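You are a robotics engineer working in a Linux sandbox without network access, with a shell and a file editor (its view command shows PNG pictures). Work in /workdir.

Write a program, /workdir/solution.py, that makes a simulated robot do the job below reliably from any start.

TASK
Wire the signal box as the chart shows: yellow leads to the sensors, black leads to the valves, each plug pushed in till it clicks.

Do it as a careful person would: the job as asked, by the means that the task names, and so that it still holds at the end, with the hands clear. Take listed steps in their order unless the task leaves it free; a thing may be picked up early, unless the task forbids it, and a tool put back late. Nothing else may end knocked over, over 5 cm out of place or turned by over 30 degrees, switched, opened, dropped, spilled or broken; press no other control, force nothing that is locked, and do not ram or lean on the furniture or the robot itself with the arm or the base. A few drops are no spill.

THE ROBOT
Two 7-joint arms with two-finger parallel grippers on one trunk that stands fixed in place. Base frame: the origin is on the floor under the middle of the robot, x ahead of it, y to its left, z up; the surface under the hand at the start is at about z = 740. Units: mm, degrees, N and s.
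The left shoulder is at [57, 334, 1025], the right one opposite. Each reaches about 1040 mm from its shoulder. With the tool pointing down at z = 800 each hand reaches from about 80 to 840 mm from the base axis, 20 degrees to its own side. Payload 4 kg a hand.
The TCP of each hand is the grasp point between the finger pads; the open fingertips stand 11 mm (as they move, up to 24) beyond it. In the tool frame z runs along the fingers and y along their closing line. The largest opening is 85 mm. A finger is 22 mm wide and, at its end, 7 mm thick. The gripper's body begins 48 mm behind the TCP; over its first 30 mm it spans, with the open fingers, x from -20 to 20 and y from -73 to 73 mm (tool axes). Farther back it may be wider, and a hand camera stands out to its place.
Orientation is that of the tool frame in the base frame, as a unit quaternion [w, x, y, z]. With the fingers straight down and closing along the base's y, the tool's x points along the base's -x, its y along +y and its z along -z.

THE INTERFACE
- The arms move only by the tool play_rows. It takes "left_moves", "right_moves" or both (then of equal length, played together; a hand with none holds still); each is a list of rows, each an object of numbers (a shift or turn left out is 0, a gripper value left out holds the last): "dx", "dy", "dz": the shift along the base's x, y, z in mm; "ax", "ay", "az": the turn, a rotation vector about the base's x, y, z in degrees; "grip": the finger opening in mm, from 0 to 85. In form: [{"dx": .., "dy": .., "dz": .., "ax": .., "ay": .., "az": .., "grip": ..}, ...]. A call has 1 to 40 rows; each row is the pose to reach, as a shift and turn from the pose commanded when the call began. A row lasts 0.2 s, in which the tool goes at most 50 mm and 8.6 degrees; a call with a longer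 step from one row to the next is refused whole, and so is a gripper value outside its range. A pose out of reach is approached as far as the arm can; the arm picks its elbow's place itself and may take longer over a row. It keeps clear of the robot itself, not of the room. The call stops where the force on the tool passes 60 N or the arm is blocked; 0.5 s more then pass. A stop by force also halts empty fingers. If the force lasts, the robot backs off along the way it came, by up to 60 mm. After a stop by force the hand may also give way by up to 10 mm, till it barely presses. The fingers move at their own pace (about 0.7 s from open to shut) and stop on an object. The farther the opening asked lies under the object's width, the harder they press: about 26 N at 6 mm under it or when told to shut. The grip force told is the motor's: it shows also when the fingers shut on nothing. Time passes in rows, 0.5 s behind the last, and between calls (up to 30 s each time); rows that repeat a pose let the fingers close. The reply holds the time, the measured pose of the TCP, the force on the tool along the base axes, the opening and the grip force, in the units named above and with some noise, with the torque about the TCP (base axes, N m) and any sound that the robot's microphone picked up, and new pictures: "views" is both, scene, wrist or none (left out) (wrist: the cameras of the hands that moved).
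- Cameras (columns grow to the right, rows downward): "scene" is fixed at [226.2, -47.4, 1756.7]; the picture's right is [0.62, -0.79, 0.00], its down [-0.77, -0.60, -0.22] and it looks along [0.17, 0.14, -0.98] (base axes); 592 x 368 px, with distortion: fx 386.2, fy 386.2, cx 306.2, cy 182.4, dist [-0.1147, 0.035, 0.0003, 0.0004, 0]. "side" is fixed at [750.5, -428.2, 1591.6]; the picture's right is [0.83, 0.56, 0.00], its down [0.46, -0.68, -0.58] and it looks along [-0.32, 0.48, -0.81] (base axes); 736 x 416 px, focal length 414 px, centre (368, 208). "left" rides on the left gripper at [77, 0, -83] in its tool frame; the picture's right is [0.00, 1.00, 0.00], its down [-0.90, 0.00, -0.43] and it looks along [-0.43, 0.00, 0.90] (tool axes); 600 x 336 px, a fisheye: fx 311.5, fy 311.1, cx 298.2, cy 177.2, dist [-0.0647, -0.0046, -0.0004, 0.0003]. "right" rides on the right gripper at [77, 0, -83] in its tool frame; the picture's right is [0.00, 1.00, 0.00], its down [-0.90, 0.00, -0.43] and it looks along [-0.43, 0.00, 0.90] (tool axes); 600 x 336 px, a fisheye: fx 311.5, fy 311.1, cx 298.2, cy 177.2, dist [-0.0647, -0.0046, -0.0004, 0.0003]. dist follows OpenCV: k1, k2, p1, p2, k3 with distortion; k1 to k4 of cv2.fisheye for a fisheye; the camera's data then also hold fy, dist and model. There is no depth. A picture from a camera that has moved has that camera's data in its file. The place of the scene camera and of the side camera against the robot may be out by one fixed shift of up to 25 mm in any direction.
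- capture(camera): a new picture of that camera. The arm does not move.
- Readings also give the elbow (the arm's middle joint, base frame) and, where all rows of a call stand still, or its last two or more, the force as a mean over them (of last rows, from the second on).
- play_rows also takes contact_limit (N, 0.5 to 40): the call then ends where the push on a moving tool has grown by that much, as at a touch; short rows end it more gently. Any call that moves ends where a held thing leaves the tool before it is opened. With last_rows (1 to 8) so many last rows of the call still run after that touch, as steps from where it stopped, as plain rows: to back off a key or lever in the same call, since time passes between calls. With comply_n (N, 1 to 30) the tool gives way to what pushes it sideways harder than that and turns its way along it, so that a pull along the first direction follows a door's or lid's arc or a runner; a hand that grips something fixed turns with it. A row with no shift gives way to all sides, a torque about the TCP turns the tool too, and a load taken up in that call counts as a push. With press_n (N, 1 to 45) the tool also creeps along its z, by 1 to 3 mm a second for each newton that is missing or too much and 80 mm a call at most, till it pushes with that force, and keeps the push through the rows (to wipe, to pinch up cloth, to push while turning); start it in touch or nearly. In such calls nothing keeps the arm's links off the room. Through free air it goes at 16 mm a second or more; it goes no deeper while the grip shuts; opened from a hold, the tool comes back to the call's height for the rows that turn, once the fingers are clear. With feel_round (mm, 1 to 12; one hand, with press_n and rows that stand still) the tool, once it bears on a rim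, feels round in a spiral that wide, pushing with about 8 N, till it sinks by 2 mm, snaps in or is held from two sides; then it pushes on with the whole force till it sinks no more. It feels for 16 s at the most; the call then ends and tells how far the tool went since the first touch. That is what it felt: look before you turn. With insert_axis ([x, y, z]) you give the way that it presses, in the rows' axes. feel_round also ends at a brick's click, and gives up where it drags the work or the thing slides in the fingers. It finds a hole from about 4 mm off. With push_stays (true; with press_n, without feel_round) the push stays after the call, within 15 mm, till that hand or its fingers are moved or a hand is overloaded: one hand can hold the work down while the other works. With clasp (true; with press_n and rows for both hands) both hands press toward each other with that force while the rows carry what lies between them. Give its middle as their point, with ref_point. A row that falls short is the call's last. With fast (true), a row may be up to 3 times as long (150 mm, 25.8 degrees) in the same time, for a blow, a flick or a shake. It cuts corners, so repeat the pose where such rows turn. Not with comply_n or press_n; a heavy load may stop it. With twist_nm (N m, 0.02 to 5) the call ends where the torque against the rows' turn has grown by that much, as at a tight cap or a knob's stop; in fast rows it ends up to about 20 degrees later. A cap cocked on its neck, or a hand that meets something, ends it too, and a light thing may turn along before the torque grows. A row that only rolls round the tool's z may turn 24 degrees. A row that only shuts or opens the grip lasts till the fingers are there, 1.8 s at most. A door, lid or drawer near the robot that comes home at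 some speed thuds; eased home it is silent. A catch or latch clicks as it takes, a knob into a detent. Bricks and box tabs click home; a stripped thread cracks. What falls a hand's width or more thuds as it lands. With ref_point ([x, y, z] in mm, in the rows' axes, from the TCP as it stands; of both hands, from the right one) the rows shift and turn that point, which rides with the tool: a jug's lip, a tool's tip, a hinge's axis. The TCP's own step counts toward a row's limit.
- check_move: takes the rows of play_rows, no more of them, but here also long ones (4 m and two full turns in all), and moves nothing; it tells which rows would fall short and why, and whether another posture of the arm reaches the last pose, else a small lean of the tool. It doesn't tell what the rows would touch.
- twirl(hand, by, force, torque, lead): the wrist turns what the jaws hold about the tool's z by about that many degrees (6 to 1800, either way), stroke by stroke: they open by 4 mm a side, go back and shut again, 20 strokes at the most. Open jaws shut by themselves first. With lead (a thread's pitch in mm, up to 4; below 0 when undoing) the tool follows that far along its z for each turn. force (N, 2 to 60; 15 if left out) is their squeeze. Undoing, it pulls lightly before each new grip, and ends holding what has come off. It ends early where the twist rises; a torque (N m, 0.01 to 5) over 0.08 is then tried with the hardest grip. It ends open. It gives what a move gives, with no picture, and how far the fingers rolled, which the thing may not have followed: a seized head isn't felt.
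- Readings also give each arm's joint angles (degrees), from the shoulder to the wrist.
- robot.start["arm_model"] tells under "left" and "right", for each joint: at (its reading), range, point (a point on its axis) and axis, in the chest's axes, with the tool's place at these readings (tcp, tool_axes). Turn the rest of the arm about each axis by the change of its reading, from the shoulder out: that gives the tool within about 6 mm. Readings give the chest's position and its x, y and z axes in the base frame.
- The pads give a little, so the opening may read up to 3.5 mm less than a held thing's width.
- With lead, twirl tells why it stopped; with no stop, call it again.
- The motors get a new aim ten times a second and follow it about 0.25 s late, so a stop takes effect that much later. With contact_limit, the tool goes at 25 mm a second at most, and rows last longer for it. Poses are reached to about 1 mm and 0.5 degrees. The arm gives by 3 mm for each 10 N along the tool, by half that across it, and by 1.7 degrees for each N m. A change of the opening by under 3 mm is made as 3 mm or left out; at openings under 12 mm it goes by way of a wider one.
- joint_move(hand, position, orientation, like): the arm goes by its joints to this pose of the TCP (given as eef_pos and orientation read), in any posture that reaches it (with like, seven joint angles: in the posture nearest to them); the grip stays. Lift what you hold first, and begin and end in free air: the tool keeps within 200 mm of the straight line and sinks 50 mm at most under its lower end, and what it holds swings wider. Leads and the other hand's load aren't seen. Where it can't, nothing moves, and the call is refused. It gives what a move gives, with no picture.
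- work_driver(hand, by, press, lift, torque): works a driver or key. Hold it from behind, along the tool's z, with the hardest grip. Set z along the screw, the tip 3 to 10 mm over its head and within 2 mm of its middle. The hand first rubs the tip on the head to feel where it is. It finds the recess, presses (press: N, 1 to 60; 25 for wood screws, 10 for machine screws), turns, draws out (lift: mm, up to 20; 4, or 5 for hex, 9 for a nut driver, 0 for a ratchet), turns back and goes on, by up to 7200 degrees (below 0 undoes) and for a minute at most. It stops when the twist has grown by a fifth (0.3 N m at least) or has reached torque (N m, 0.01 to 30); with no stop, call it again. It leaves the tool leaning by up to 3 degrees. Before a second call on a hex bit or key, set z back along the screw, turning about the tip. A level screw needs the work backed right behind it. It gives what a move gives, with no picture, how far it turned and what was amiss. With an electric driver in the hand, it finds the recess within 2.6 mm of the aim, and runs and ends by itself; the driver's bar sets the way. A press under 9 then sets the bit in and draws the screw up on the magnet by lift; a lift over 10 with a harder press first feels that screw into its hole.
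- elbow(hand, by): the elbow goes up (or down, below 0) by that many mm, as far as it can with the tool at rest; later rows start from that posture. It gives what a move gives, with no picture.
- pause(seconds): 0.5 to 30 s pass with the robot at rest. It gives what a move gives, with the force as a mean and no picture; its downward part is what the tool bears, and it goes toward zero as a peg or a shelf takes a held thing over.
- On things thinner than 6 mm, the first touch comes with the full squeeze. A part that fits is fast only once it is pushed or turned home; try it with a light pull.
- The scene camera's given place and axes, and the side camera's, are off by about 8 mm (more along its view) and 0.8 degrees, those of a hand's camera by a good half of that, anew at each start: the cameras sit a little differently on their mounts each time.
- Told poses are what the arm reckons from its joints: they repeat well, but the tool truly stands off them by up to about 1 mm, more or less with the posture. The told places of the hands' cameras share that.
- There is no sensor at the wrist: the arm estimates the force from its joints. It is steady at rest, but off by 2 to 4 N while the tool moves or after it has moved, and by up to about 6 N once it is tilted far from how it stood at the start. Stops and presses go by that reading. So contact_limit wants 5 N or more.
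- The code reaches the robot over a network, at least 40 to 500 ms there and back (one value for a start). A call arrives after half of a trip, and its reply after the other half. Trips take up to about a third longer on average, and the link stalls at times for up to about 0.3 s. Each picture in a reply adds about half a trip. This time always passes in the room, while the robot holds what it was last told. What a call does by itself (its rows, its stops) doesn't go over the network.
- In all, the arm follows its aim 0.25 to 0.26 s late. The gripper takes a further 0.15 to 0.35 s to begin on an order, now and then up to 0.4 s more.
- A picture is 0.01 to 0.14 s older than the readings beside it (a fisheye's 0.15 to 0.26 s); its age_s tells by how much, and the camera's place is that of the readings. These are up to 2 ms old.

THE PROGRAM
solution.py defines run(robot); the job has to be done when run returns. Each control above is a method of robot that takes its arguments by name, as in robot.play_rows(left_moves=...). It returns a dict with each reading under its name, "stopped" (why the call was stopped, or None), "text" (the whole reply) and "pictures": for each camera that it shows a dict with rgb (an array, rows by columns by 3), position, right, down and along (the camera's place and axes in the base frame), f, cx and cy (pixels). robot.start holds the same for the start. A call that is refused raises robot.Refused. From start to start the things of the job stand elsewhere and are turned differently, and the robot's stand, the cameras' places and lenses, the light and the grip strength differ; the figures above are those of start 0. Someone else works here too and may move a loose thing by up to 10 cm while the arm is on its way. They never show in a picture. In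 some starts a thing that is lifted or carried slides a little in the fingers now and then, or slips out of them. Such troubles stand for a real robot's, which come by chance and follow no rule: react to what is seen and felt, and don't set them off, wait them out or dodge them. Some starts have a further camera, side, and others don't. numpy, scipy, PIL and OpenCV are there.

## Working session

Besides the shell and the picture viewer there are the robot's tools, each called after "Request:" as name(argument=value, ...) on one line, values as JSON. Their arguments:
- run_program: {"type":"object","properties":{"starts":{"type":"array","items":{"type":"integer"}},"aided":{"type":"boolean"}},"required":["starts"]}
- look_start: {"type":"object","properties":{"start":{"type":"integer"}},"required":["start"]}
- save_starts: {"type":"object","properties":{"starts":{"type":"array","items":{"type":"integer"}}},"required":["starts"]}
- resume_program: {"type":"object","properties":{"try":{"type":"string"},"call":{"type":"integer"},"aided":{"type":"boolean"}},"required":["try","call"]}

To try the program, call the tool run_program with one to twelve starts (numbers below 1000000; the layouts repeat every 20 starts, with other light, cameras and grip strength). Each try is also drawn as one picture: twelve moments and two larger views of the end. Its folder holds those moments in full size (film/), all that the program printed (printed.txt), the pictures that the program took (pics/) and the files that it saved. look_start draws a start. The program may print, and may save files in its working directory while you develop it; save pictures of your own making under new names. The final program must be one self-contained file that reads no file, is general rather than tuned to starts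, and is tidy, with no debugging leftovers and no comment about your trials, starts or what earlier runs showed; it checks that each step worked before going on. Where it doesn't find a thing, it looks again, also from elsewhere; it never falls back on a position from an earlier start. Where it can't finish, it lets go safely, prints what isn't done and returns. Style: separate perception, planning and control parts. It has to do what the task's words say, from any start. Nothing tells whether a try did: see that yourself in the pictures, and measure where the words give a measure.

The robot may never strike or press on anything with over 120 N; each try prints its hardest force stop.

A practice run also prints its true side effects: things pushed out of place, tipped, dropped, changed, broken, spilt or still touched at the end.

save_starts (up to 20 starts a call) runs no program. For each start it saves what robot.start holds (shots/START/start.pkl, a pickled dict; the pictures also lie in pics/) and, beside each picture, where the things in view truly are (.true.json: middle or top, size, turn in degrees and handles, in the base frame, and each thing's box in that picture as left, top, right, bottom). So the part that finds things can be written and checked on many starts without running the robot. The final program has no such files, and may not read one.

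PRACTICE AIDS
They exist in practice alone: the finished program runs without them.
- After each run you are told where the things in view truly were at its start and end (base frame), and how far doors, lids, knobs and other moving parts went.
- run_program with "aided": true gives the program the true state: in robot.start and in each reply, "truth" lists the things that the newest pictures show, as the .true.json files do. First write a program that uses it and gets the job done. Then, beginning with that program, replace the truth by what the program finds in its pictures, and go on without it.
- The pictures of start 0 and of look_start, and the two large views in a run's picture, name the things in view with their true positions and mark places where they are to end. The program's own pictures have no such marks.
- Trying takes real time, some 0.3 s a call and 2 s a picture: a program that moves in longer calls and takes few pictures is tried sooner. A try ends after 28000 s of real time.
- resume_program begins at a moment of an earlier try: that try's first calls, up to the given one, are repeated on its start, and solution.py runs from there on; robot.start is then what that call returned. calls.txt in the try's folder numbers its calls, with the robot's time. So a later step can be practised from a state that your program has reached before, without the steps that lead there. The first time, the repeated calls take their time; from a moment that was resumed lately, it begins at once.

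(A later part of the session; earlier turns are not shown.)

```bash
cd /workdir && cat src/a_base.py src/b_view.py
```

```text
"""Wires the signal box as its chart shows.

The hand cameras find the rail of sensors, box and valves, are calibrated on
its sockets, and read the chart. Then, plug by plug: survey the bench, trace
which plugs share a lead, pick one up, and push it in till it clicks.

Lengths are in mm, angles in degrees, forces in N. The file has four parts:
the models of the things, perception, planning and control.
"""
import contextlib
import itertools
from dataclasses import dataclass, replace
from functools import cached_property, lru_cache

import cv2
import numpy as np
from scipy import ndimage, optimize, spatial, special
from scipy.spatial.transform import Rotation

# =============================================================================
# Models: the rail, the plugs and the gripper
# =============================================================================

HANDS = ("left", "right")
COLOURS = ("yellow", "black")
UP = np.array([0.0, 0.0, 1.0])

# Places of the sockets along the rail, to the left of the box's middle one.
SOCKETS = np.array([330, 280, 230, 180, 120, 80, 40, 0, -40, -80, -120, -190, -250, -310.0])
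DEVICES = {"yellow": (0, 1, 2, 3), "black": (11, 12, 13)}
PORTS = {"yellow": (4, 5, 6, 7), "black": (8, 9, 10)}
SOCKETS_OF = {colour: {*DEVICES[colour], *PORTS[colour]} for colour in COLOURS}
BENCH_Z = 740.0
BENCH_DEPTH = 335.0         # before the sockets
SOCKET_HEIGHT = 42.0        # over the bench
RAIL_TOP = 24.5             # over the sockets

# A plug is measured along its axis from the middle of its barrel.
BARREL_RADIUS = 6.5
BARREL_END = 11.3
COLLAR_END = 17.5
PIN_END = 26.5
BOOT_END = -21.5
PLUG_SHAPE = ((BOOT_END, -11.4, -BARREL_END, COLLAR_END, 17.6, PIN_END), (3.0, 4.5, 6.5, 6.2, 1.8, 1.8))
CABLE_RADIUS = 2.2
CABLE_LENGTH = 415.0
LOST = 17.0                 # the doubt about a cable that cannot be traced; that about a plain one is near 0
USUAL_DRIFT, HANDLED_DRIFT = 2.0, 25.0      # how far a lead's plugs are likely to move from one look to the next

FINGER_HALF_WIDTH = 11.0
WIDE_OPEN = 85.0


def unit(vector):
    return vector / np.linalg.norm(vector, axis=-1, keepdims=True)


def distances(first, second):
    """From each of the first points to each of the second, seen from above."""
    return np.linalg.norm(first[:, None, :2] - second[None, :, :2], axis=-1)


def wrap(angle):
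    return (angle + 180.0) % 360.0 - 180.0


def frame(yaw=0.0, pitch=0.0, roll=0.0):
    """Axes (ahead, left, up) as columns; a positive pitch raises the first."""
    (cy, cp, cr), (sy, sp, sr) = np.cos(np.radians([yaw, pitch, roll])), np.sin(np.radians([yaw, pitch, roll]))
    return np.array([[cy * cp, -sy * cr - cy * sp * sr, sy * sr - cy * sp * cr],
                     [sy * cp, cy * cr - sy * sp * sr, -cy * sr - sy * sp * cr],
                     [sp, cp * sr, cp * cr]])


def bearing(vector):
    return np.degrees(np.arctan2(vector[1], vector[0]))


def tool_frame(yaw=0.0, pitch=0.0, roll=0.0):
    """Axes of a tool that points down, its camera behind it; pitch swings it ahead."""
    return frame(yaw, pitch, roll) * [-1.0, 1.0, -1.0]


def fingertip(opening):
    """How far the fingertips stand beyond the TCP."""
    return 24.3 - 13.3 * (opening / 85.0) ** 2.6


@lru_cache(None)
def finger_hulls(opening):
    """Corners of convex hulls round the fingers and their links, in tool axes."""
    tip, half = fingertip(opening), opening / 2
    pad = ((half, tip), (half + 7.5, tip), (half, tip - 38), (half + 15, tip - 20), (half + 15, tip - 38))
    links = ((half + 1, tip - 37), (half + 13, tip - 37), (half + 32, tip - 46),
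             (half + 34, tip - 58), (12, -75), (42, -75))
    return [np.array([(x, side * y, z) for x in (-reach, reach) for y, z in outline])
            for side in (1, -1) for reach, outline in ((FINGER_HALF_WIDTH, pad), (19, links))]


@lru_cache(None)
def finger_undersides(opening):
    """Points 1.5 mm apart on what the fingers and their links show from their tips, in tool axes."""
    x, y = np.mgrid[-18.75:19:1.5, 0.75:34:1.5].reshape(2, -1)
    pad = (abs(x) < FINGER_HALF_WIDTH) & (y < 15)
    back = np.where(pad, np.interp(y, (7.5, 15), (0, 20)), np.interp(y, (13, 32), (37, 46)))
    return np.vstack([np.c_[x, side * (opening / 2 + y), fingertip(opening) - back] for side in (1, -1)])


@dataclass
class Rail:
    """The row of sockets. Its own axes: ahead (into them), left, up from the middle one."""
    origin: np.ndarray
    yaw: float

    @cached_property
    def axes(self):
        return frame(self.yaw)

    @property
    def bench(self):
        return self.origin[2] - SOCKET_HEIGHT

    def point(self, ahead, left, up=0.0):
        return self.origin + np.stack(np.broadcast_arrays(ahead, left, up), -1) @ self.axes.T

    def local(self, points):
        return (points - self.origin) @ self.axes

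    def socket(self, index):
        return self.point(0.0, SOCKETS[index])

    def seated(self, index):
        """The plug as it sits in that socket."""
        return Plug(self.point(-COLLAR_END, SOCKETS[index]), self.yaw, socket=index)


@dataclass(eq=False)
class Plug:
    centre: np.ndarray
    yaw: float
    pitch: float = 0.0
    score: float = 1.0
    socket: int = None

    @cached_property
    def axes(self):
        return frame(self.yaw, self.pitch)

    def point(self, ahead, left=0.0, up=0.0):
        return self.centre + np.stack(np.broadcast_arrays(ahead, left, up), -1) @ self.axes.T

    @cached_property
    def balls(self):
        """Its shape, as rows of x, y, z and radius."""
        stations = np.arange(BOOT_END, PIN_END)
        return np.c_[self.point(stations), np.interp(stations, *PLUG_SHAPE)]


@dataclass
class Pose:
    """A hand's TCP and its tool axes (as columns)."""
    tcp: np.ndarray
    tool: np.ndarray

    def shifted(self, by):
        return Pose(self.tcp + by, self.tool)

    def place(self, points):
        """Where these points in tool axes are in the room."""
        return self.tcp + points @ self.tool.T


@dataclass
class Hold:
    """How a plug sits in a hand: its centre in tool axes, and the tool's pitch against it."""
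    centre: np.ndarray
    pitch: float

    def pose(self, plug, roll=0.0):
        """The hand's pose that brings the held plug there, rolled about the plug's axis."""
        tool = frame(plug.yaw, plug.pitch, roll) @ tool_frame(pitch=self.pitch)
        return Pose(plug.centre - tool @ self.centre, tool)


@dataclass(eq=False)
class Lead:
    """Two plugs, and the path of their cable from the first to the second."""
    colour: str
    plugs: tuple
    cable: np.ndarray
    doubt: float = 0.0
    handled: bool = False       # since it was seen

    def cable_from(self, plug):
        return self.cable if plug is self.plugs[0] else self.cable[::-1]

    @property
    def sockets(self):
        return {plug.socket for plug in self.plugs} - {None}

    @property
    def loose(self):
        return [plug for plug in self.plugs if plug.socket is None]

    def balls(self, but=None):
        """Its shape as in Plug.balls, but for one plug and the cable next to it."""
        cable = self.cable if but is None else self.cable_from(but)[10:]
        return np.vstack([np.c_[cable, np.full(len(cable), CABLE_RADIUS)],
                          *(plug.balls for plug in self.plugs if plug is not but)])


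@dataclass
class Pairing:
    """Leads into which the plugs of a colour may be paired, and the merits of their history and of their looks."""
    leads: frozenset = frozenset()
    history: float = 0.0
    looks: float = 0.0

    @property
    def merit(self):
        return self.history + self.looks


@dataclass(frozen=True)
class Wire:
    """One row of the chart."""
    colour: str
    sockets: tuple


# =============================================================================
# Perception
# =============================================================================

class View:
    """A picture of a hand camera, with the hand's pose when it was taken.

    mount holds the camera's turn against its told axes (a rotation vector)
    and its place from the TCP, in those axes; rail is where that arm finds it.
    """

    def __init__(self, picture, pose, opening, mount, rail=None):
        self.rgb = picture["rgb"].astype(np.float32)
        self.focal = np.array([picture["f"], picture.get("fy", picture["f"])])
        self.middle = np.array([picture["cx"], picture["cy"]])
        self.lens = np.asarray(picture["dist"], float)
        self.told_axes = np.array([picture[key] for key in ("right", "down", "along")], float)
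        self.pose, self.opening = pose, opening
        self.place(mount, rail)

    def place(self, mount, rail):
        self.rail = rail
        self.axes = Rotation.from_rotvec(mount[:3]).as_matrix() @ self.told_axes
        self.position = self.pose.tcp + mount[3:] @ self.told_axes

    def project(self, points):
        seen = (points - self.position) @ self.axes.T
        across = np.hypot(seen[..., 0], seen[..., 1]) + 1e-9
        angle = np.minimum(np.arctan2(across, seen[..., 2]), 1.5)
        radius = angle * np.polyval([*self.lens[::-1], 1.0], angle ** 2)
        return seen[..., :2] * (radius / across)[..., None] * self.focal + self.middle

    def shadow(self, point, height):
        """The points at that height which these hide."""
        return point + (point - self.position) * (height - point[..., 2:]) / (point[..., 2:] - self.position[2])

    def sample(self, layer, points):
        """Values of a layer of this picture at points in the room (two or more axes of them)."""
        pixels = self.project(points).astype(np.float32)
        values = cv2.remap(layer, pixels.reshape(-1, pixels.shape[-2], 2), None, cv2.INTER_LINEAR)
        return values.reshape(pixels.shape[:-1] + layer.shape[2:])

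    def beside(self, balls):
        """1 where the picture does not show these balls (rows of x, y, z and radius) or their blurred edges."""
        mask = np.ones(self.rgb.shape[:2], np.float32)
        radii = (balls[:, 3] + 1.2) * self.focal[0] / np.linalg.norm(balls[:, :3] - self.position, axis=1)
        for pixel, radius in zip(16 * self.project(balls[:, :3]), 16 * radii):
            cv2.circle(mask, pixel.astype(int).tolist(), int(radius), 0, -1, shift=4)
        return mask

    @cached_property
    def clear(self):
        """1 where the picture shows the room, 0 on the fingers and round the rim."""
        rows, columns = np.indices(self.rgb.shape[:2])
        inside = np.hypot(columns - self.middle[0], rows - self.middle[1]) < 0.92 * self.focal[0]
        inside[:2] = inside[-2:] = inside[:, :2] = inside[:, -2:] = False
        mask = inside.astype(np.uint8)
        for hull in finger_hulls(round(self.opening)):
            pixels = self.project(self.pose.place(hull)).round().astype(np.int32)
            cv2.fillConvexPoly(mask, cv2.convexHull(pixels), 0)
        return cv2.erode(mask, np.ones((3, 3), np.uint8)).astype(np.float32)

    @cached_property
    def sharp(self):
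        """Like clear, but fading out toward the fingers and the picture's blurred rim."""
        rows, columns = np.indices(self.rgb.shape[:2])
        radius = np.hypot(columns - self.middle[0], rows - self.middle[1]) / self.focal[0]
        margin = cv2.distanceTransform(self.clear.astype(np.uint8), cv2.DIST_L2, 3)
        return (np.clip(margin / 12, 0, 1) ** 2 * np.exp(-(radius / 0.6) ** 4)).astype(np.float32)

    @cached_property
    def balanced(self):
        """The picture with the bench's own colour scaled to 1."""
        bench = self.rail.point(*np.meshgrid(np.arange(-300, -10, 5.0), np.arange(-400, 400, 5.0)), -SOCKET_HEIGHT)
        seen = self.sample(self.clear, bench) > 0.99
        weight = np.linalg.norm(bench[seen] - self.position, axis=1) ** -3
        colours = self.sample(self.rgb, bench)[seen]
        order = colours.argsort(0)
        middle = (weight[order].cumsum(0) < weight.sum() / 2).sum(0)
        return self.rgb / colours[order[middle, range(3)], range(3)]

    @cached_property
    def shades(self):
        """How far each pixel looks like a yellow lead, a black lead or bare metal: 0 not, 1 surely."""
        red, green, blue = np.moveaxis(self.balanced, -1, 0)
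        yellow = ((green - blue) - 0.8 * (red - green)) / (red + green + 0.1)
        height = self.position[2] - self.rail.bench
        size = int(14 * self.focal[0] / height) * 2 + 1
        ground = cv2.morphologyEx(cv2.blur(red, (3, 3)), cv2.MORPH_CLOSE, np.ones((size, size), np.uint8))
        dark = 1 - red / np.clip(ground, 0.55, 1.05)
        # Shadows and seams keep the bench's hue, but so do cables that are seen from far.
        grey = cv2.blur(blue - red, (3, 3)) / (cv2.blur(blue + red, (3, 3)) + 0.02)
        grey = np.interp(grey, (0.03, 0.11), (np.interp(height, (215, 270), (0.4, 1)), 1)).astype(np.float32)
        return {"yellow": (yellow - 0.03) / 0.3, "black": (dark - 0.25) / 0.43 * grey,
                "metal": np.minimum((blue - red - 0.15) / 0.3, 1) * np.clip((blue - 0.55) / 0.35, 0, 1)}

    @cached_property
    def tints(self):
        return {name: np.clip(shade, 0, 1) for name, shade in self.shades.items()}


def locate_rail(views):
    """Finds the rail roughly by the pattern of its top; gives it and the match (up to 1)."""
    def features(image):
        red, green, blue = np.log(np.moveaxis(image, -1, 0) + 12)
        return np.dstack([(red + green + blue) / 3, 2 * (green - blue), 2 * (red - green)])

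    cell, deepest, leftmost = 2.0, 66.0, 356.0
    ahead, left = np.meshgrid(np.arange(deepest, 0, -cell), np.arange(leftmost, -336, -cell), indexing="ij")
    pattern = np.zeros(ahead.shape + (3,), np.float32)
    pattern[(abs(left) < 141) & (ahead < 64)] = (90, 100, 112)
    for index, place in enumerate(SOCKETS):
        off = abs(left - place)
        if index in DEVICES["yellow"]:
            pattern[(off < 20) & (ahead < 32)] = (190, 165, 40)
        if index in DEVICES["black"]:
            pattern[(off < 20) & (ahead < 30)] = (30, 30, 30)
        label = (170, 150, 45) if index in PORTS["yellow"] else (180, 178, 172)
        pattern[(off < 18.5) & (ahead > 7) & (ahead < 24)] = label
    known = (pattern[..., 0] > 0).astype(np.float32)

    height = BENCH_Z + SOCKET_HEIGHT
    x, y = np.meshgrid(np.arange(950, 400, -cell), np.arange(640, -640, -cell), indexing="ij")
    best, match = None, -1.0
    for yaw in np.arange(-15, 15.1, 1.5):
        plane = np.dstack([x, y, np.full_like(x, height + RAIL_TOP)]) @ frame(yaw).T
        nearest = np.argmin([abs(plane[..., 1] - view.position[1]) for view in views], 0)
        top = np.choose(nearest[..., None], [view.sample(view.rgb, plane) for view in views])
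        scores = cv2.matchTemplate(features(top), features(pattern), cv2.TM_CCOEFF_NORMED, mask=known)
        scores[~(abs(scores) <= 1)] = -1
        at = np.unravel_index(scores.argmax(), scores.shape)
        if scores[at] > match:
            best = Rail(frame(yaw) @ [x[at] - deepest, y[at] - leftmost, height], yaw)
            match = scores[at]
    return best, match


def find_socket(view, index, search):
    """Where an empty socket is seen on the rail's face, within search of its place, or None."""
    cell, radii = 0.5, (-1.0, 3.0, 4.0, 7.5, 10.2)      # hole, steel rim, brass ring, housing
    span = np.arange(-10.5, 10.51, cell)
    distance = np.hypot(*np.meshgrid(span, span))
    zones = [np.clip((distance - inner) / cell + 0.5, 0, 1) * np.clip((outer - distance) / cell + 0.5, 0, 1)
             for inner, outer in zip(radii, radii[1:])]
    margin = len(span) // 2

    def mean(image, zone):
        return cv2.filter2D(image, -1, zone / zone.sum())[margin:-margin, margin:-margin]

    steps = np.arange(-10.5 - search, 10.51 + search, cell)
    left, up = np.meshgrid(steps, steps)
    face = np.sqrt(view.sample(view.rgb, view.rail.point(0.0, SOCKETS[index] + left, up)))
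    whole = sum(zones)
    overall = mean(face, whole)
    means = [mean(face, zone) for zone in zones]
    variance = mean((face ** 2).sum(-1), whole) - (overall ** 2).sum(-1)
    explained = sum(zone.sum() * ((m - overall) ** 2).sum(-1) for zone, m in zip(zones, means))
    fit = explained / whole.sum() / (variance + 0.02) * (means[2].sum(-1) > means[0].sum(-1) + 1)
    row, column = np.unravel_index(fit.argmax(), fit.shape)
    if fit[row, column] < 0.55 or not (0 < row < len(fit) - 1 and 0 < column < len(fit) - 1):
        return None

    def summit(at, before, peak, after):
        return (at + 0.5 * (before - after) / (before - 2 * peak + after - 1e-9)) * cell - search

    return view.rail.point(0.0, SOCKETS[index] + summit(column, *fit[row, column - 1:column + 2]),
                           summit(row, *fit[row - 1:row + 2, column]))


def sockets_in_sight(view):
    places = view.rail.point(0.0, SOCKETS)
    rays = (places - view.position) @ view.rail.axes
    distance = np.linalg.norm(rays, axis=1)
    unhidden = view.sample(view.clear, places[None])[0] > 0.99
    return np.flatnonzero(unhidden & (distance < 330) & (rays[:, 0] > 0.4 * distance))


def calibrate(views, rail, mount):
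    """Fits a camera's mount and the rail's place to the sockets seen in its views.

    Gives the rail, the mount and the number of sightings that agree with them.
    """
    def apply(values):
        fitted = Rail(values[:3], values[3])
        for view in views:
            view.place(values[4:], fitted)
        return fitted

    def errors(values):
        fitted = apply(values)
        misses = [view.project(fitted.point(0.0, SOCKETS[indices])) - pixels
                  for view, indices, pixels in sightings]
        doubt = (values[4:] - mount) / np.repeat([0.03, 15.0], 3)
        return np.concatenate([miss.ravel() for miss in misses] + [doubt])

    values = np.array([*rail.origin, rail.yaw, *mount])
    for search in (14, 5, 2):
        apply(values)
        sightings = []
        for view in views:
            found = {index: find_socket(view, index, search) for index in sockets_in_sight(view)}
            found = {index: place for index, place in found.items() if place is not None}
            if found:
                sightings.append((view, list(found), view.project(np.array(list(found.values())))))
        if len(sightings) < 3:
            return rail, mount, 0
        values = optimize.least_squares(errors, values, loss="soft_l1", f_scale=0.7, x_scale="jac").x
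    misses = np.linalg.norm(errors(values)[:-6].reshape(-1, 2), axis=1)
    return apply(values), values[4:], int((misses < 1.2).sum())
```

```bash
cd /workdir && cat src/c_chart.py src/d_leads.py | head -c 29500
```

```text
def ink(channel, shape):
    """How dark the strokes narrower than shape are against their paper (0 to 1), and that paper."""
    paper = cv2.morphologyEx(channel, cv2.MORPH_CLOSE, np.ones(shape, np.uint8))
    return 1 - (channel + 1) / (paper + 1), paper


def chart_rows(view):
    """Each row of the chart as (colour of its line, writing at its left, writing at its right)."""
    up, left = np.meshgrid(np.arange(340, -20, -1.0), np.arange(420, -420, -1.0), indexing="ij")
    board = view.rail.point(110 + 0.25 * up, left, up - SOCKET_HEIGHT)
    sheet = view.sample(view.rgb, board)
    strokes, paper = ink(sheet[..., 2], (13, 1))
    bars = (strokes > 0.45) & (paper > 0.6 * np.percentile(paper, 90)) & (view.sample(view.clear, board) > 0.5)
    bars = cv2.morphologyEx(bars.astype(np.uint8), cv2.MORPH_OPEN, np.ones((2, 21), np.uint8))
    labels, count = ndimage.label(bars)
    lines = []
    for label in range(1, count + 1):
        rows, columns = np.nonzero(labels == label)
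        ends = np.array([columns.min(), columns.max()])
        if 80 < np.ptp(ends) < 200 and len(rows) > 2.5 * np.ptp(ends):
            red, _, blue = sheet[rows, columns].mean(0)
            bright = red > 0.6 * paper[rows, columns].mean() and red > 1.5 * blue
            lines.append((np.c_[ends, np.polyval(np.polyfit(columns, rows, 1), ends)],
                          "yellow" if bright else "black"))
    if lines:
        usual = np.median([ends[:, 0] for ends, _ in lines], 0)
        lines = [line for line in lines if abs(line[0][:, 0] - usual).max() < 25]
    if len(lines) < 4:
        return []
    lines.sort(key=lambda line: line[0][0, 1])
    pitch, begin, end, width = 44, 220, 410, 540
    upright = np.array([[(begin, pitch * (row + 0.5)), (end, pitch * (row + 0.5))] for row in range(len(lines))])
    warp, _ = cv2.findHomography(np.vstack([ends for ends, _ in lines]), np.vstack(upright))
    writing, _ = ink(cv2.warpPerspective(sheet[..., 0], warp, (width, pitch * len(lines))), (15, 15))
    return [(colour, strip[:, :begin], strip[:, end:])
            for (_, colour), strip in zip(lines, np.split(writing, len(lines)))]


def socket_name(views, index):
    """The writing on a socket's label, from the view that faces it best; None if it is hidden."""
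    ahead, left = np.meshgrid(np.arange(28, 2, -0.3), np.arange(22, -22, -0.3), indexing="ij")
    label = (abs(left) < 17.5) & (abs(ahead - 15) < 8.5)
    best, name = 0.0, None
    for view in views:
        top = view.rail.point(ahead, SOCKETS[index] + left, RAIL_TOP)
        ray = view.position - top.mean((0, 1))
        quality = ray[2] / np.linalg.norm(ray) ** 3
        if quality > best and view.sample(view.clear, top)[label].min() > 0.5:
            writing = ink(view.sample(view.rgb, top)[..., 0], (15, 15))[0] * label
            rows, columns = np.nonzero(label & (writing >= 0.55 * writing.max()))
            best, name = quality, writing[rows.min() - 2:rows.max() + 3, columns.min() - 2:columns.max() + 3]
    return name


def likeness(word, strip):
    """The best match of a word, at any size, within a strip; its last sign counts as much again."""
    best = 0.0
    for height, stretch in itertools.product(range(14, 33), (0.84, 0.92, 1.0, 1.08, 1.17)):
        width = round(word.shape[1] * height / word.shape[0] * stretch)
        if height < width < strip.shape[1]:
            scaled = cv2.resize(word, (width, height), interpolation=cv2.INTER_AREA)
            last = width - round(0.8 * height)
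            whole = cv2.matchTemplate(strip, scaled, cv2.TM_CCOEFF_NORMED)
            end = cv2.matchTemplate(strip[:, last:], scaled[:, last:], cv2.TM_CCOEFF_NORMED)
            at = np.unravel_index(whole.argmax(), whole.shape)
            best = max(best, whole[at] + cv2.dilate(end, np.ones((1, 3), np.uint8))[at])
    return best


def read_chart(chart_view, label_views):
    """The wires that the chart asks for, and by how much that reading beats the next best."""
    rows = chart_rows(chart_view)
    names = [socket_name(label_views, index) for index in range(len(SOCKETS))]
    wires, margin = [], np.inf
    for colour in COLOURS:
        own = [row for row in rows if row[0] == colour]
        if len(own) != len(DEVICES[colour]) or any(name is None for name in names):
            return [], 0.0
        columns = []
        for side, sockets in ((1, DEVICES[colour]), (2, PORTS[colour])):
            table = [{index: likeness(names[index], row[side]) for index in sockets} for row in own]
            ranked = sorted((sum(entry[index] for entry, index in zip(table, order)), order)
                            for order in itertools.permutations(sockets))
            columns.append(ranked[-1][1])
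            margin = min(margin, ranked[-1][0] - ranked[-2][0])
        wires += [Wire(colour, tuple(sorted(pair))) for pair in zip(*columns)]
    return wires, margin


class BenchMap:
    """A part of the bench from above, a cell to the mm, as some views show it past the seated plugs."""
    STRIDE = 8      # cells between those whose pixels are worked out in full
    LEVEL = 2.5     # between the layers of a volume, the lowest of which runs through cables that lie on the bench

    def __init__(self, views, seated, about=None, radius=None):
        self.views, self.rail = views, views[0].rail
        self.seated = np.vstack([np.empty((0, 4)), *(self.rail.seated(socket).balls for socket in seated)])
        self.corner, self.shape = np.array([0.0, 520.0]), (420, 1040)
        if about is not None:
            self.corner, self.shape = self.rail.local(about)[:2].round() + radius, (2 * radius, 2 * radius)

    def cell(self, points):
        return self.corner - self.rail.local(points)[..., :2]

    def point(self, cells, height, rail=None):
        return (rail or self.rail).point(*np.moveaxis(self.corner - cells, -1, 0), height - SOCKET_HEIGHT)

    def read(self, layer, points, outside=0.0):
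        return ndimage.map_coordinates(layer, np.moveaxis(self.cell(points), -1, 0), order=1, cval=outside)

    def lookup(self, view, height):
        """For each cell at that height: its pixel, how finely it is seen, and whether bench lies behind it."""
        rows, columns = self.shape
        cells = np.mgrid[:rows + self.STRIDE:self.STRIDE, :columns + self.STRIDE:self.STRIDE]
        plane = self.point(np.moveaxis(cells, 0, -1), height, view.rail)
        rays = view.position - plane
        behind = view.rail.local(view.shadow(plane, view.rail.bench))[..., 0]
        coarse = np.dstack([view.project(plane), 200 * rays[..., 2] / (rays ** 2).sum(-1), behind])
        fine = cv2.warpAffine(coarse.astype(np.float32), self.STRIDE * np.eye(2, 3), (columns, rows))
        return fine[..., :2].copy(), fine[..., 2], fine[..., 3] < -2

    def read_volume(self, volume, points):
        levels = (points[..., 2] - self.rail.bench - CABLE_RADIUS) / self.LEVEL
        return ndimage.map_coordinates(volume, [levels.clip(0), *np.moveaxis(self.cell(points), -1, 0)], order=1)

    def blend(self, tint, height):
        """That tint at that height, each cell from the views that see it best."""
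        total, weights = 0.0, np.float32(1e-7)
        for view in self.views:
            pixels, fineness, on_bench = self.lookup(view, height)
            weight = cv2.remap(view.sharp * view.beside(self.seated), pixels, None, cv2.INTER_LINEAR) * fineness ** 8
            total = total + weight * on_bench * cv2.remap(view.tints[tint], pixels, None, cv2.INTER_LINEAR)
            weights = weights + weight
        return total / weights

    def volume(self, colour):
        """Layers that tell how far all views agree on a cable of that colour at each place: up to 1, 0.6 if unseen."""
        heights = np.arange(CABLE_RADIUS, SOCKET_HEIGHT + RAIL_TOP, self.LEVEL)
        sums = np.tile(np.float32([0.006, 0.01]), (len(heights), *self.shape, 1))
        for view in self.views:
            pixels, fineness, on_bench = self.lookup(view, 0.0)
            tint, weight = (cv2.remap(layer, pixels, None, cv2.INTER_LINEAR)
                            for layer in (view.tints[colour], view.sharp ** 0.25 * view.beside(self.seated)))
            weight *= fineness ** 2 * on_bench
            plan = np.dstack([weight * np.minimum(cv2.GaussianBlur(tint, (0, 0), 1.1) / 0.8, 1), weight])
            # What the camera sees on the bench may be higher up, and then nearer to the place under the camera.
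            ahead, left, up = view.rail.local(view.position)
            for layer, part in zip(sums, heights / (up + SOCKET_HEIGHT)):
                shrink = np.c_[(1 - part) * np.eye(2), part * (self.corner - [ahead, left])[::-1]]
                layer += cv2.warpAffine(plan, shrink, self.shape[::-1])
        return sums[..., 0] / sums[..., 1]


class Clutter:
    """How high the things on a bench map stand, but for one plug and its cable.

    A place in the air counts as taken if it has a lead's colour in every view that can see it,
    and a place on the bench also if no view shows it.
    """
    LOW = 15.0

    def __init__(self, bench, plug, cable):
        self.bench = bench
        own = np.vstack([plug.balls, np.c_[cable, np.full(len(cable), CABLE_RADIUS + 0.4)]])
        layers = [np.dstack([np.maximum(view.tints[colour], view.tints["metal"]) for colour in COLOURS]
                            + [view.clear * view.beside(own)]) for view in bench.views]
        shown = sum(cv2.remap(view.clear, bench.lookup(view, 0.0)[0], None, cv2.INTER_LINEAR) for view in bench.views)
        self.maps = np.array([CABLE_RADIUS * (shown < 0.5)] * 2, np.float32)
        for height in np.arange(CABLE_RADIUS, SOCKET_HEIGHT + 3, 3.0):
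            least, witnesses = np.ones(bench.shape + (2,), np.float32), 0
            for view, layer in zip(bench.views, layers):
                pixels, _, on_bench = bench.lookup(view, height)
                seen = cv2.remap(layer, pixels, None, cv2.INTER_LINEAR)
                usable = on_bench & (seen[..., 2] > 0.5)
                least[usable] = np.minimum(least, seen[..., :2])[usable]
                witnesses = witnesses + usable
            self.maps[:1 + (height < self.LOW), (least.max(-1) > 0.6) & (witnesses > (height > CABLE_RADIUS))] = height
        for cell, radius in zip(bench.cell(bench.seated[:, :3]).round().astype(int), bench.seated[:, 3]):
            for layer in self.maps:
                cv2.circle(layer, cell[::-1].tolist(), round(radius + 1), SOCKET_HEIGHT + radius + 6, -1)

    def heights(self, points, hanging=True):
        """Over the bench at these points, with or without the cables that hang in the air."""
        return self.bench.read(self.maps[0 if hanging else 1], points, outside=CABLE_RADIUS)

    def cover(self, place, ahead, aside, hanging=True):
        """How much of a box round a place is taken, as lengths of cable across it."""
        cells = place.point(*np.mgrid[ahead[0]:ahead[1]:2.0, -aside:aside + 1:2.0].reshape(2, -1))
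        return (self.heights(cells, hanging) > 1).sum() / (2.2 * aside)


@lru_cache(None)
def plug_patterns(yaw):
    """Weights that answer to a plug of that heading on a bench map: on its colour, and on metal."""
    rows, columns = np.mgrid[-34:35, -34:35]
    ahead, left, _ = np.moveaxis(np.dstack([-rows, -columns, 0 * rows]) @ frame(yaw), -1, 0)

    def zone(rear, front, inner, outer):
        inside = (np.clip(np.minimum(ahead - rear, front - ahead) + 0.5, 0, 1)
                  * np.clip(np.minimum(abs(left) - inner, outer - abs(left)) + 0.5, 0, 1))
        return (inside / inside.sum()).astype(np.float32)

    return np.array([0.3 * zone(-10, 10, -1, 3) + 0.6 * zone(-10, 10, 3, 6) + 0.35 * zone(-22, -12, -1, 2.5)
                     + 0.1 * zone(-33, -22, -1, 2) - 0.4 * zone(-11, 14, 8.5, 12) - 0.25 * zone(-28, -15, 6, 9)
                     - 0.25 * zone(14, 20, -1, 6) - 0.3 * zone(20, 30, -1, 6),
                     0.5 * zone(13, 19, -1, 4) - 0.5 * zone(5, 25, 11, 15) - 0.25 * zone(-10, 10, -1, 6)])


def find_plugs(bench, colour):
    """The plugs of that colour that lie on a bench map, the plainest first."""
    layers = np.array([bench.blend(tint, BARREL_RADIUS) for tint in (colour, "metal")])
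    blobs = cv2.blur(layers[0], (9, 9)) - 0.6 * cv2.blur(layers[0], (35, 35))
    cells = np.argwhere(blobs > max(0.25, np.partition(blobs.ravel(), -5000)[-5000]))
    yaws = np.arange(-180, 180, 6)
    patterns = np.array([plug_patterns(yaw) for yaw in yaws])
    margin = patterns.shape[-1] // 2
    windows = np.lib.stride_tricks.sliding_window_view(np.pad(layers, ((0, 0),) + ((margin, margin),) * 2),
                                                       patterns.shape[1:])[0]
    answers = np.vstack([np.tensordot(windows[tuple(part.T)], patterns, ((1, 2, 3),) * 2)
                         for part in np.array_split(cells, 10)])
    scores, plugs, spine = answers.max(1), [], np.arange(-15, 16, 3)
    for index in np.argsort(-scores)[:(scores > 0.75).sum()]:
        plug = Plug(bench.point(cells[index], BARREL_RADIUS), yaws[answers[index].argmax()] + bench.rail.yaw,
                    score=scores[index])
        on_bench = bench.rail.local(plug.centre)[0] > -BENCH_DEPTH
        if on_bench and all(distances(plug.point(spine), other.point(spine)).min() > 8 for other in plugs):
            plugs.append(plug)
    return plugs


def ranks(rows):
    """For each row of whole numbers, how many rows before it are the same."""
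    keys = rows @ 2000.0 ** np.arange(rows.shape[1])
    order = np.argsort(keys, kind="stable")
    return (np.arange(len(keys)) - np.searchsorted(keys[order], keys[order]))[np.argsort(order)]


class Strand:
    """The smooth ways that a cable may take from a plug to its own middle, by a beam search through a volume."""
    STEP, KEPT = 5.0, 1000
    HALF = int(CABLE_LENGTH / 2 / STEP)
    BENDS, SWINGS = np.radians([(bend, swing) for bend, gap in ((0, 360), (5, 60), (11, 45), (19, 60), (29, 60))
                                for swing in range(0, 360, gap)]).T
    TURNS = np.c_[np.cos(BENDS), np.sin(BENDS) * np.cos(SWINGS), np.sin(BENDS) * np.sin(SWINGS)]

    def __init__(self, bench, volume, plug):
        places, ways, costs = plug.point(BOOT_END)[None], -plug.axes[None, :, 0], np.zeros(1)
        self.beams = [(places, ways, costs, [0])]
        for _ in range(self.HALF + 6):
            across = unit(np.cross(UP, ways) + 1e-6)
            ways = (self.TURNS @ np.stack([ways, across, np.cross(ways, across)], 1)).reshape(-1, 3)
            places = np.repeat(places, len(self.TURNS), 0)
            heights = places[:, 2] - bench.rail.bench - CABLE_RADIUS
            ways[:, 2] = np.maximum(ways[:, 2], -heights / self.STEP)
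            places += self.STEP * ways
            costs = (costs[:, None] + self.BENDS + 5 * self.BENDS ** 2).ravel()
            costs += 1 - bench.read_volume(volume, places) + heights / 500
            kept = self.prune(places, ways, costs)
            places, ways, costs = places[kept], unit(ways[kept]), costs[kept]
            self.beams.append((places, ways, costs, kept // len(self.TURNS)))

    def prune(self, places, ways, costs):
        """The cheapest ways, but for doubles, and not too many at one place lest they crowd out other branches."""
        kept = np.argsort(costs)
        states = np.c_[places / [2.5, 2.5, 5], (ways * [4, 4, 2.4]).round() @ [1, 9, 81]].round()
        kept = kept[ranks(states[kept]) == 0]
        return kept[np.argsort(costs[kept] + 0.2 * ranks((places[kept] / 10).round()))[:self.KEPT]]

    def path(self, count, node):
        points = []
        for places, _, _, parents in self.beams[count::-1]:
            points.append(places[node])
            node = parents[node]
        return np.array(points[::-1])

    @staticmethod
    def marks(places, ways, length, costs):
        """Points for the ends of ways, such that the square of a distance between two is a cost of joining them."""
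        return np.c_[places / [3, 3, 4], 2.5 * ways, np.full(len(costs), length / 8), np.sqrt(costs)]

    @cached_property
    def ends(self):
        """Its ways of about half a cable's length: the count and node of each, and a tree of their marks."""
        beams = list(enumerate(self.beams))[self.HALF - 5:]
        marks = [self.marks(places, ways, count * self.STEP, costs) for count, (places, ways, costs, _) in beams]
        nodes = [(count, node) for count, beam in beams for node in range(len(beam[0]))]
        return nodes, spatial.KDTree(np.vstack(marks))

    def join(self, other):
        """The cost and the path of the best cable that two halves make; their best ways, if they do not meet."""
        (places, ways, costs, _), (nodes, tree) = self.beams[self.HALF], other.ends
        wanted = self.marks(places, -ways, CABLE_LENGTH - self.HALF * self.STEP, 0 * costs)
        misfits, matches = tree.query(wanted, distance_upper_bound=7)
        totals = costs + misfits ** 2
        best = totals.argmin()
        if totals[best] > 55:
            return 55.0, np.vstack([self.path(self.HALF, 0), other.path(self.HALF, 0)[::-1]])
        return totals[best], np.vstack([self.path(self.HALF, best)[:-1], other.path(*nodes[matches[best]])[::-1]])


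def possible_leads(bench, colour, plugs):
    """The lead that each two of these plugs would make."""
    volume, leads = bench.volume(colour), []
    strands = {plug: Strand(bench, volume, plug) for plug in plugs}
    for first, second in itertools.combinations(plugs, 2):
        cost, cable = strands[first].join(strands[second])
        leads.append(Lead(colour, (first, second), cable, cost - 18))
    return leads


def surprise(lead, earlier, seated):
    """How unlike any of the earlier leads this one lies; with none, how unlike a fresh one."""
    if not earlier:
        first, second = lead.plugs
        spacing = np.linalg.norm(first.centre - second.centre)
        return min(abs(spacing - 50) / 10 + abs(wrap(first.yaw - second.yaw)) / 20, 4)
    moves = [np.linalg.norm([new.centre - old.centre for new, old in zip(lead.plugs, plugs)], axis=1)
             / (HANDLED_DRIFT if other.handled or other.sockets - seated else USUAL_DRIFT)
             for other in earlier if other.sockets & seated == lead.sockets
             for plugs in (other.plugs, other.plugs[::-1])]
    return min([1.2 * np.log1p(move ** 2).sum() for move in moves] + [20.0 if lead.loose else 30.0])


def faintness(lead, plain):
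    return sum(20 * max(plain - plug.score, 0) for plug in lead.loose)


def find_pairings(bench, colour, seated, earlier):
    """The likeliest ways in which the plugs of a colour hang together, as far as they are seen; the best is first.

    Plain plugs and cables speak for a pairing, and so does little change since a likely one of the earlier ones.
    """
    @lru_cache(None)
    def overlap(first, second):
        return (spatial.distance_matrix(*(lead.cable * [1, 1, 0.5] for lead in (first, second))).min(1) < 3.3).sum() / 5

    def fits(lead, others):
        return (not any(plug in other.plugs for plug in lead.plugs for other in others)
                and sum(len(other.loose) for other in (lead, *others)) <= loose)

    sockets = sorted(seated & SOCKETS_OF[colour])
    loose = len(SOCKETS_OF[colour] - seated)
    candidates = find_plugs(bench, colour)[:loose + 6] if loose else []
    leads = possible_leads(bench, colour, [*map(bench.rail.seated, sockets), *candidates])
    gains = {lead: 40 - min(lead.doubt, LOST) - faintness(lead, 1.25) for lead in leads}
    found = []
    for old in earlier:
        surprises = {lead: surprise(lead, old.leads, seated) for lead in leads}
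        pairings = [Pairing(frozenset(), old.history, old.looks / 2)]
        for lead in sorted(leads, key=lambda lead: surprises[lead] - gains[lead])[:30]:
            pairings += [Pairing(part.leads | {lead}, part.history - surprises[lead],
                                 part.looks + gains[lead] - sum(overlap(lead, other) for other in part.leads))
                         for part in pairings if fits(lead, part.leads)]
        found += pairings
    best = {pairing.leads: pairing for pairing in sorted(found, key=lambda pairing: pairing.merit)}
    found = sorted(best.values(), key=lambda pairing: -pairing.merit)[:8]
    return [pairing for pairing in found if pairing.merit > found[0].merit - 20]


def likeliest_leads(pairings):
    """The leads of the best pairing; the doubt about each grows with faint plugs and with close rivals."""
    def doubt(lead):
        rival = max((pairing.merit for pairing in pairings if lead not in pairing.leads), default=-np.inf)
        return min(lead.doubt, LOST) + faintness(lead, 1.05) + max(rival + 8 - pairings[0].merit, 0)

    return [replace(lead, doubt=doubt(lead)) for lead in pairings[0].leads]


def plug_edges(plug, view):
    """Points on the edge of a plug's coloured part as that camera sees it, and the way out at each."""
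    along = plug.axes[:, 0]
    sight = unit(plug.centre - view.position)
    across = unit(np.cross(along, sight))
    near = np.cross(along, across)
    edges = []      # along, across, toward the camera; then the way out: along, across
    for side in (1, -1):
        edges += [(s, side * np.interp(s, *PLUG_SHAPE), 0, 0, side) for s in (*np.linspace(-9, 9, 7), -15, -17, -19)]
        edges += [(BARREL_END, side * t, np.sqrt(40 - t * t), 1, 0) for t in (0.7, 2.1, 3.5)]
        edges += [(-BARREL_END, side * 5.4, -3.0 * np.sign(sight @ along), -0.8, side * 0.6)]
    edges = np.array(edges)
    out = edges[:, 3:] @ np.array([along, across])
    return plug.centre + edges[:, :3] @ np.array([along, across, near]), unit(out - np.outer(out @ sight, sight))


def edge_contrast(views, colour, plug):
    """How well the views show a plug's outline at that place (up to 1)."""
    contrasts = []
    for view in views:
        points, out = plug_edges(plug, view)
        contrasts.append(np.subtract(*view.sample(view.tints[colour], np.array([points - 1.2 * out, points + 1.2 * out]))))
    return np.mean(contrasts)


def settle_plug(views, colour, plug, propped):
    """Moves a plug onto the nearest edges in close views, taken one after the other.

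    It lies flat on the bench unless it is propped up on something. Gives it as it lay in the last view,
    scored by its edge contrast, and how far it rolled from view to view.
    """
    roll = 0.0
    for search in (3.0, 3.0, 2.0, 1.2)[not propped:]:
        steps = np.arange(-search, search + 0.01, 0.1)[:, None]
        slopes, offsets, weights = [], [], []
        for age, view in enumerate(reversed(views)):
            then = replace(plug, centre=plug.point(0.0, -age * roll))
            points, out = plug_edges(then, view)
            drop = np.subtract(*(view.sample(view.shades[colour], points + (steps + gap)[..., None] * out)
                                 for gap in (-0.6, 0.6)))
            drop *= np.exp(-(steps / search) ** 2 / 4)
            crest = np.maximum(drop - 0.7 * drop.max(0), 0) + 1e-9
            offsets.append((crest * steps).sum(0) / crest.sum(0))
            weights.append(np.clip(drop.max(0) / 0.4, 0, 1) ** 2)
            way, lever = out @ plug.axes, np.radians((points - then.centre) @ plug.axes[:, 0])
            slopes.append(np.c_[way, lever[:, None] * way[:, 1:], -age * way[:, 1], np.ones(len(way))])
        slopes, offsets, weights = np.vstack(slopes), np.hstack(offsets), np.hstack(weights)
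        # The unknowns: the shift along the plug's axes, its yaw, pitch and roll, and how far the edges are blurred out.
        usual = np.array([0, 0, views[0].rail.bench + BARREL_RADIUS - plug.centre[2], 0, -plug.pitch, -roll, 0])
        stiffness = 0.7 / np.array([10, 10, 6, 20, 20, 0.03, 0.5] if propped else [10, 10, 0.15, 20, 0.1, 0.3, 0.5])
        change = optimize.least_squares(lambda x: np.r_[weights * (slopes @ x - offsets), stiffness * (x - usual)],
                                        np.zeros(7), loss="cauchy", f_scale=0.4).x
        plug = Plug(plug.point(*change[:3]), plug.yaw + change[3], plug.pitch + change[4])
        roll += change[5]
    score = np.mean([edge_contrast([view], colour, replace(plug, centre=plug.point(0.0, -age * roll)))
                     for age, view in enumerate(reversed(views))])
    return replace(plug, score=score), abs(roll)


def fit_plug(views, colour, guess):
    """The best that settle_plug makes of some places round a guess; it counts as flat unless it is plainly not."""
    def merit(fit):
        return fit[0].score - 0.05 * fit[1]

    flat = max((settle_plug(views, colour, Plug(guess.point(ahead), guess.yaw + turn), False)
                for ahead in (0, -4, 4) for turn in (0, -12, 12, -24, 24)), key=merit)
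    propped = max((settle_plug(views, colour, Plug(flat[0].point(0.0, 0.0, up), flat[0].yaw, pitch), True)
                   for up, pitch in ((0, 0), (3, -14), (3, 14), (6, 0), (7, -22), (7, 22))), key=merit)
    # The end of the barrel is hard to see from behind, which makes plugs seem to dip.
    plug = replace(propped[0], pitch=propped[0].pitch + 2.5)
    plain = abs(plug.pitch) > 4 and plug.centre[2] > views[0].rail.bench + 8 and merit(propped) > merit(flat) - 0.01
    return (plug, propped[1]) if plain else flat


def find_again(bench, colour, plug):
    """A plug as close views show it, or None if it does not lie still and plain near where it was seen."""
    def change(found):
        return np.linalg.norm((found.centre - plug.centre)[:2]) + 0.25 * abs(wrap(found.yaw - plug.yaw))

    near = [found for found in find_plugs(bench, colour) if change(found) < 22]
    if not near:
        return None
    found, roll = fit_plug(bench.views, colour, min(near, key=lambda found: change(found) - 20 * found.score))
    return found if found.score > 0.45 and roll < 0.8 else None


def follow_cable(bench, colour, cable, plug):
    """The first stretch of a cable, a point to the mm, moved to where close views now show it.

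    Also gives for each point a doubt (0 to 1) whether the cable is there, and without another one beside it.
    """
    stations = np.arange(0, 200.0)
    lengths = np.r_[0, np.linalg.norm(np.diff(cable, axis=0), axis=1).cumsum()]
    path = np.transpose([np.interp(stations, lengths, values) for values in cable.T])
    path += np.outer(1 - stations / 200, plug.point(BOOT_END) - path[0]) * [1, 1, 0]
    lying = bench.rail.bench + np.interp(stations, (0, 45), (BARREL_RADIUS, CABLE_RADIUS))
    lift = ndimage.gaussian_filter1d(path[:, 2] - lying, 5)
    path[:, 2] = lying + lift * np.interp(lift, (3, 8), (0, 1))
    sideways = unit(np.cross(UP, ndimage.gaussian_filter1d(np.gradient(path, axis=0), 4, axis=0)) + 1e-9)
    shifts = np.arange(-4, 4.1, 0.25)
    seen = bench.read_volume(bench.volume(colour), path[:, None] + shifts[:, None] * sideways[:, None])
    best = shifts[(ndimage.gaussian_filter(seen, (5, 5)) - 0.006 * shifts ** 2).argmax(1)]
    path += ndimage.gaussian_filter1d(best, 3)[:, None] * sideways
    across, widths = path[:, None] + np.arange(-5.5, 6)[:, None] * sideways[:, None], np.full(len(path), np.inf)
    for view in bench.views:
        width = np.minimum(view.sample(view.tints[colour], across) / 0.7, 1).sum(1)
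        widths = np.minimum(widths, np.where(view.sample(view.clear, across).min(1) > 0.5, width, np.inf))
    return path, np.interp(widths, (1.3, 3.3, 6, 8.5), (1, 0, 0, 1))


def seating(views, colour, socket):
    """How far the plug in a socket stands out from home, or None if there is none. Its cable may pull it askew."""
    def contrast(view, gap, yaw, pitch):
        centre = view.rail.socket(socket) - (COLLAR_END + gap) * frame(view.rail.yaw + yaw, pitch)[:, 0]
        return edge_contrast([view], colour, Plug(centre, view.rail.yaw + yaw, pitch))

    nearest = sorted(views, key=lambda view: np.linalg.norm(view.position - view.rail.socket(socket)))[:2]
    best, gap = max((np.mean([contrast(view, gap, yaw, pitch) for view in nearest]), gap)
                    for gap, yaw, pitch in itertools.product(np.arange(-1.5, 10, 0.5), range(-6, 7, 3), (-4, 0, 4)))
    return gap if best > 0.32 else None
```

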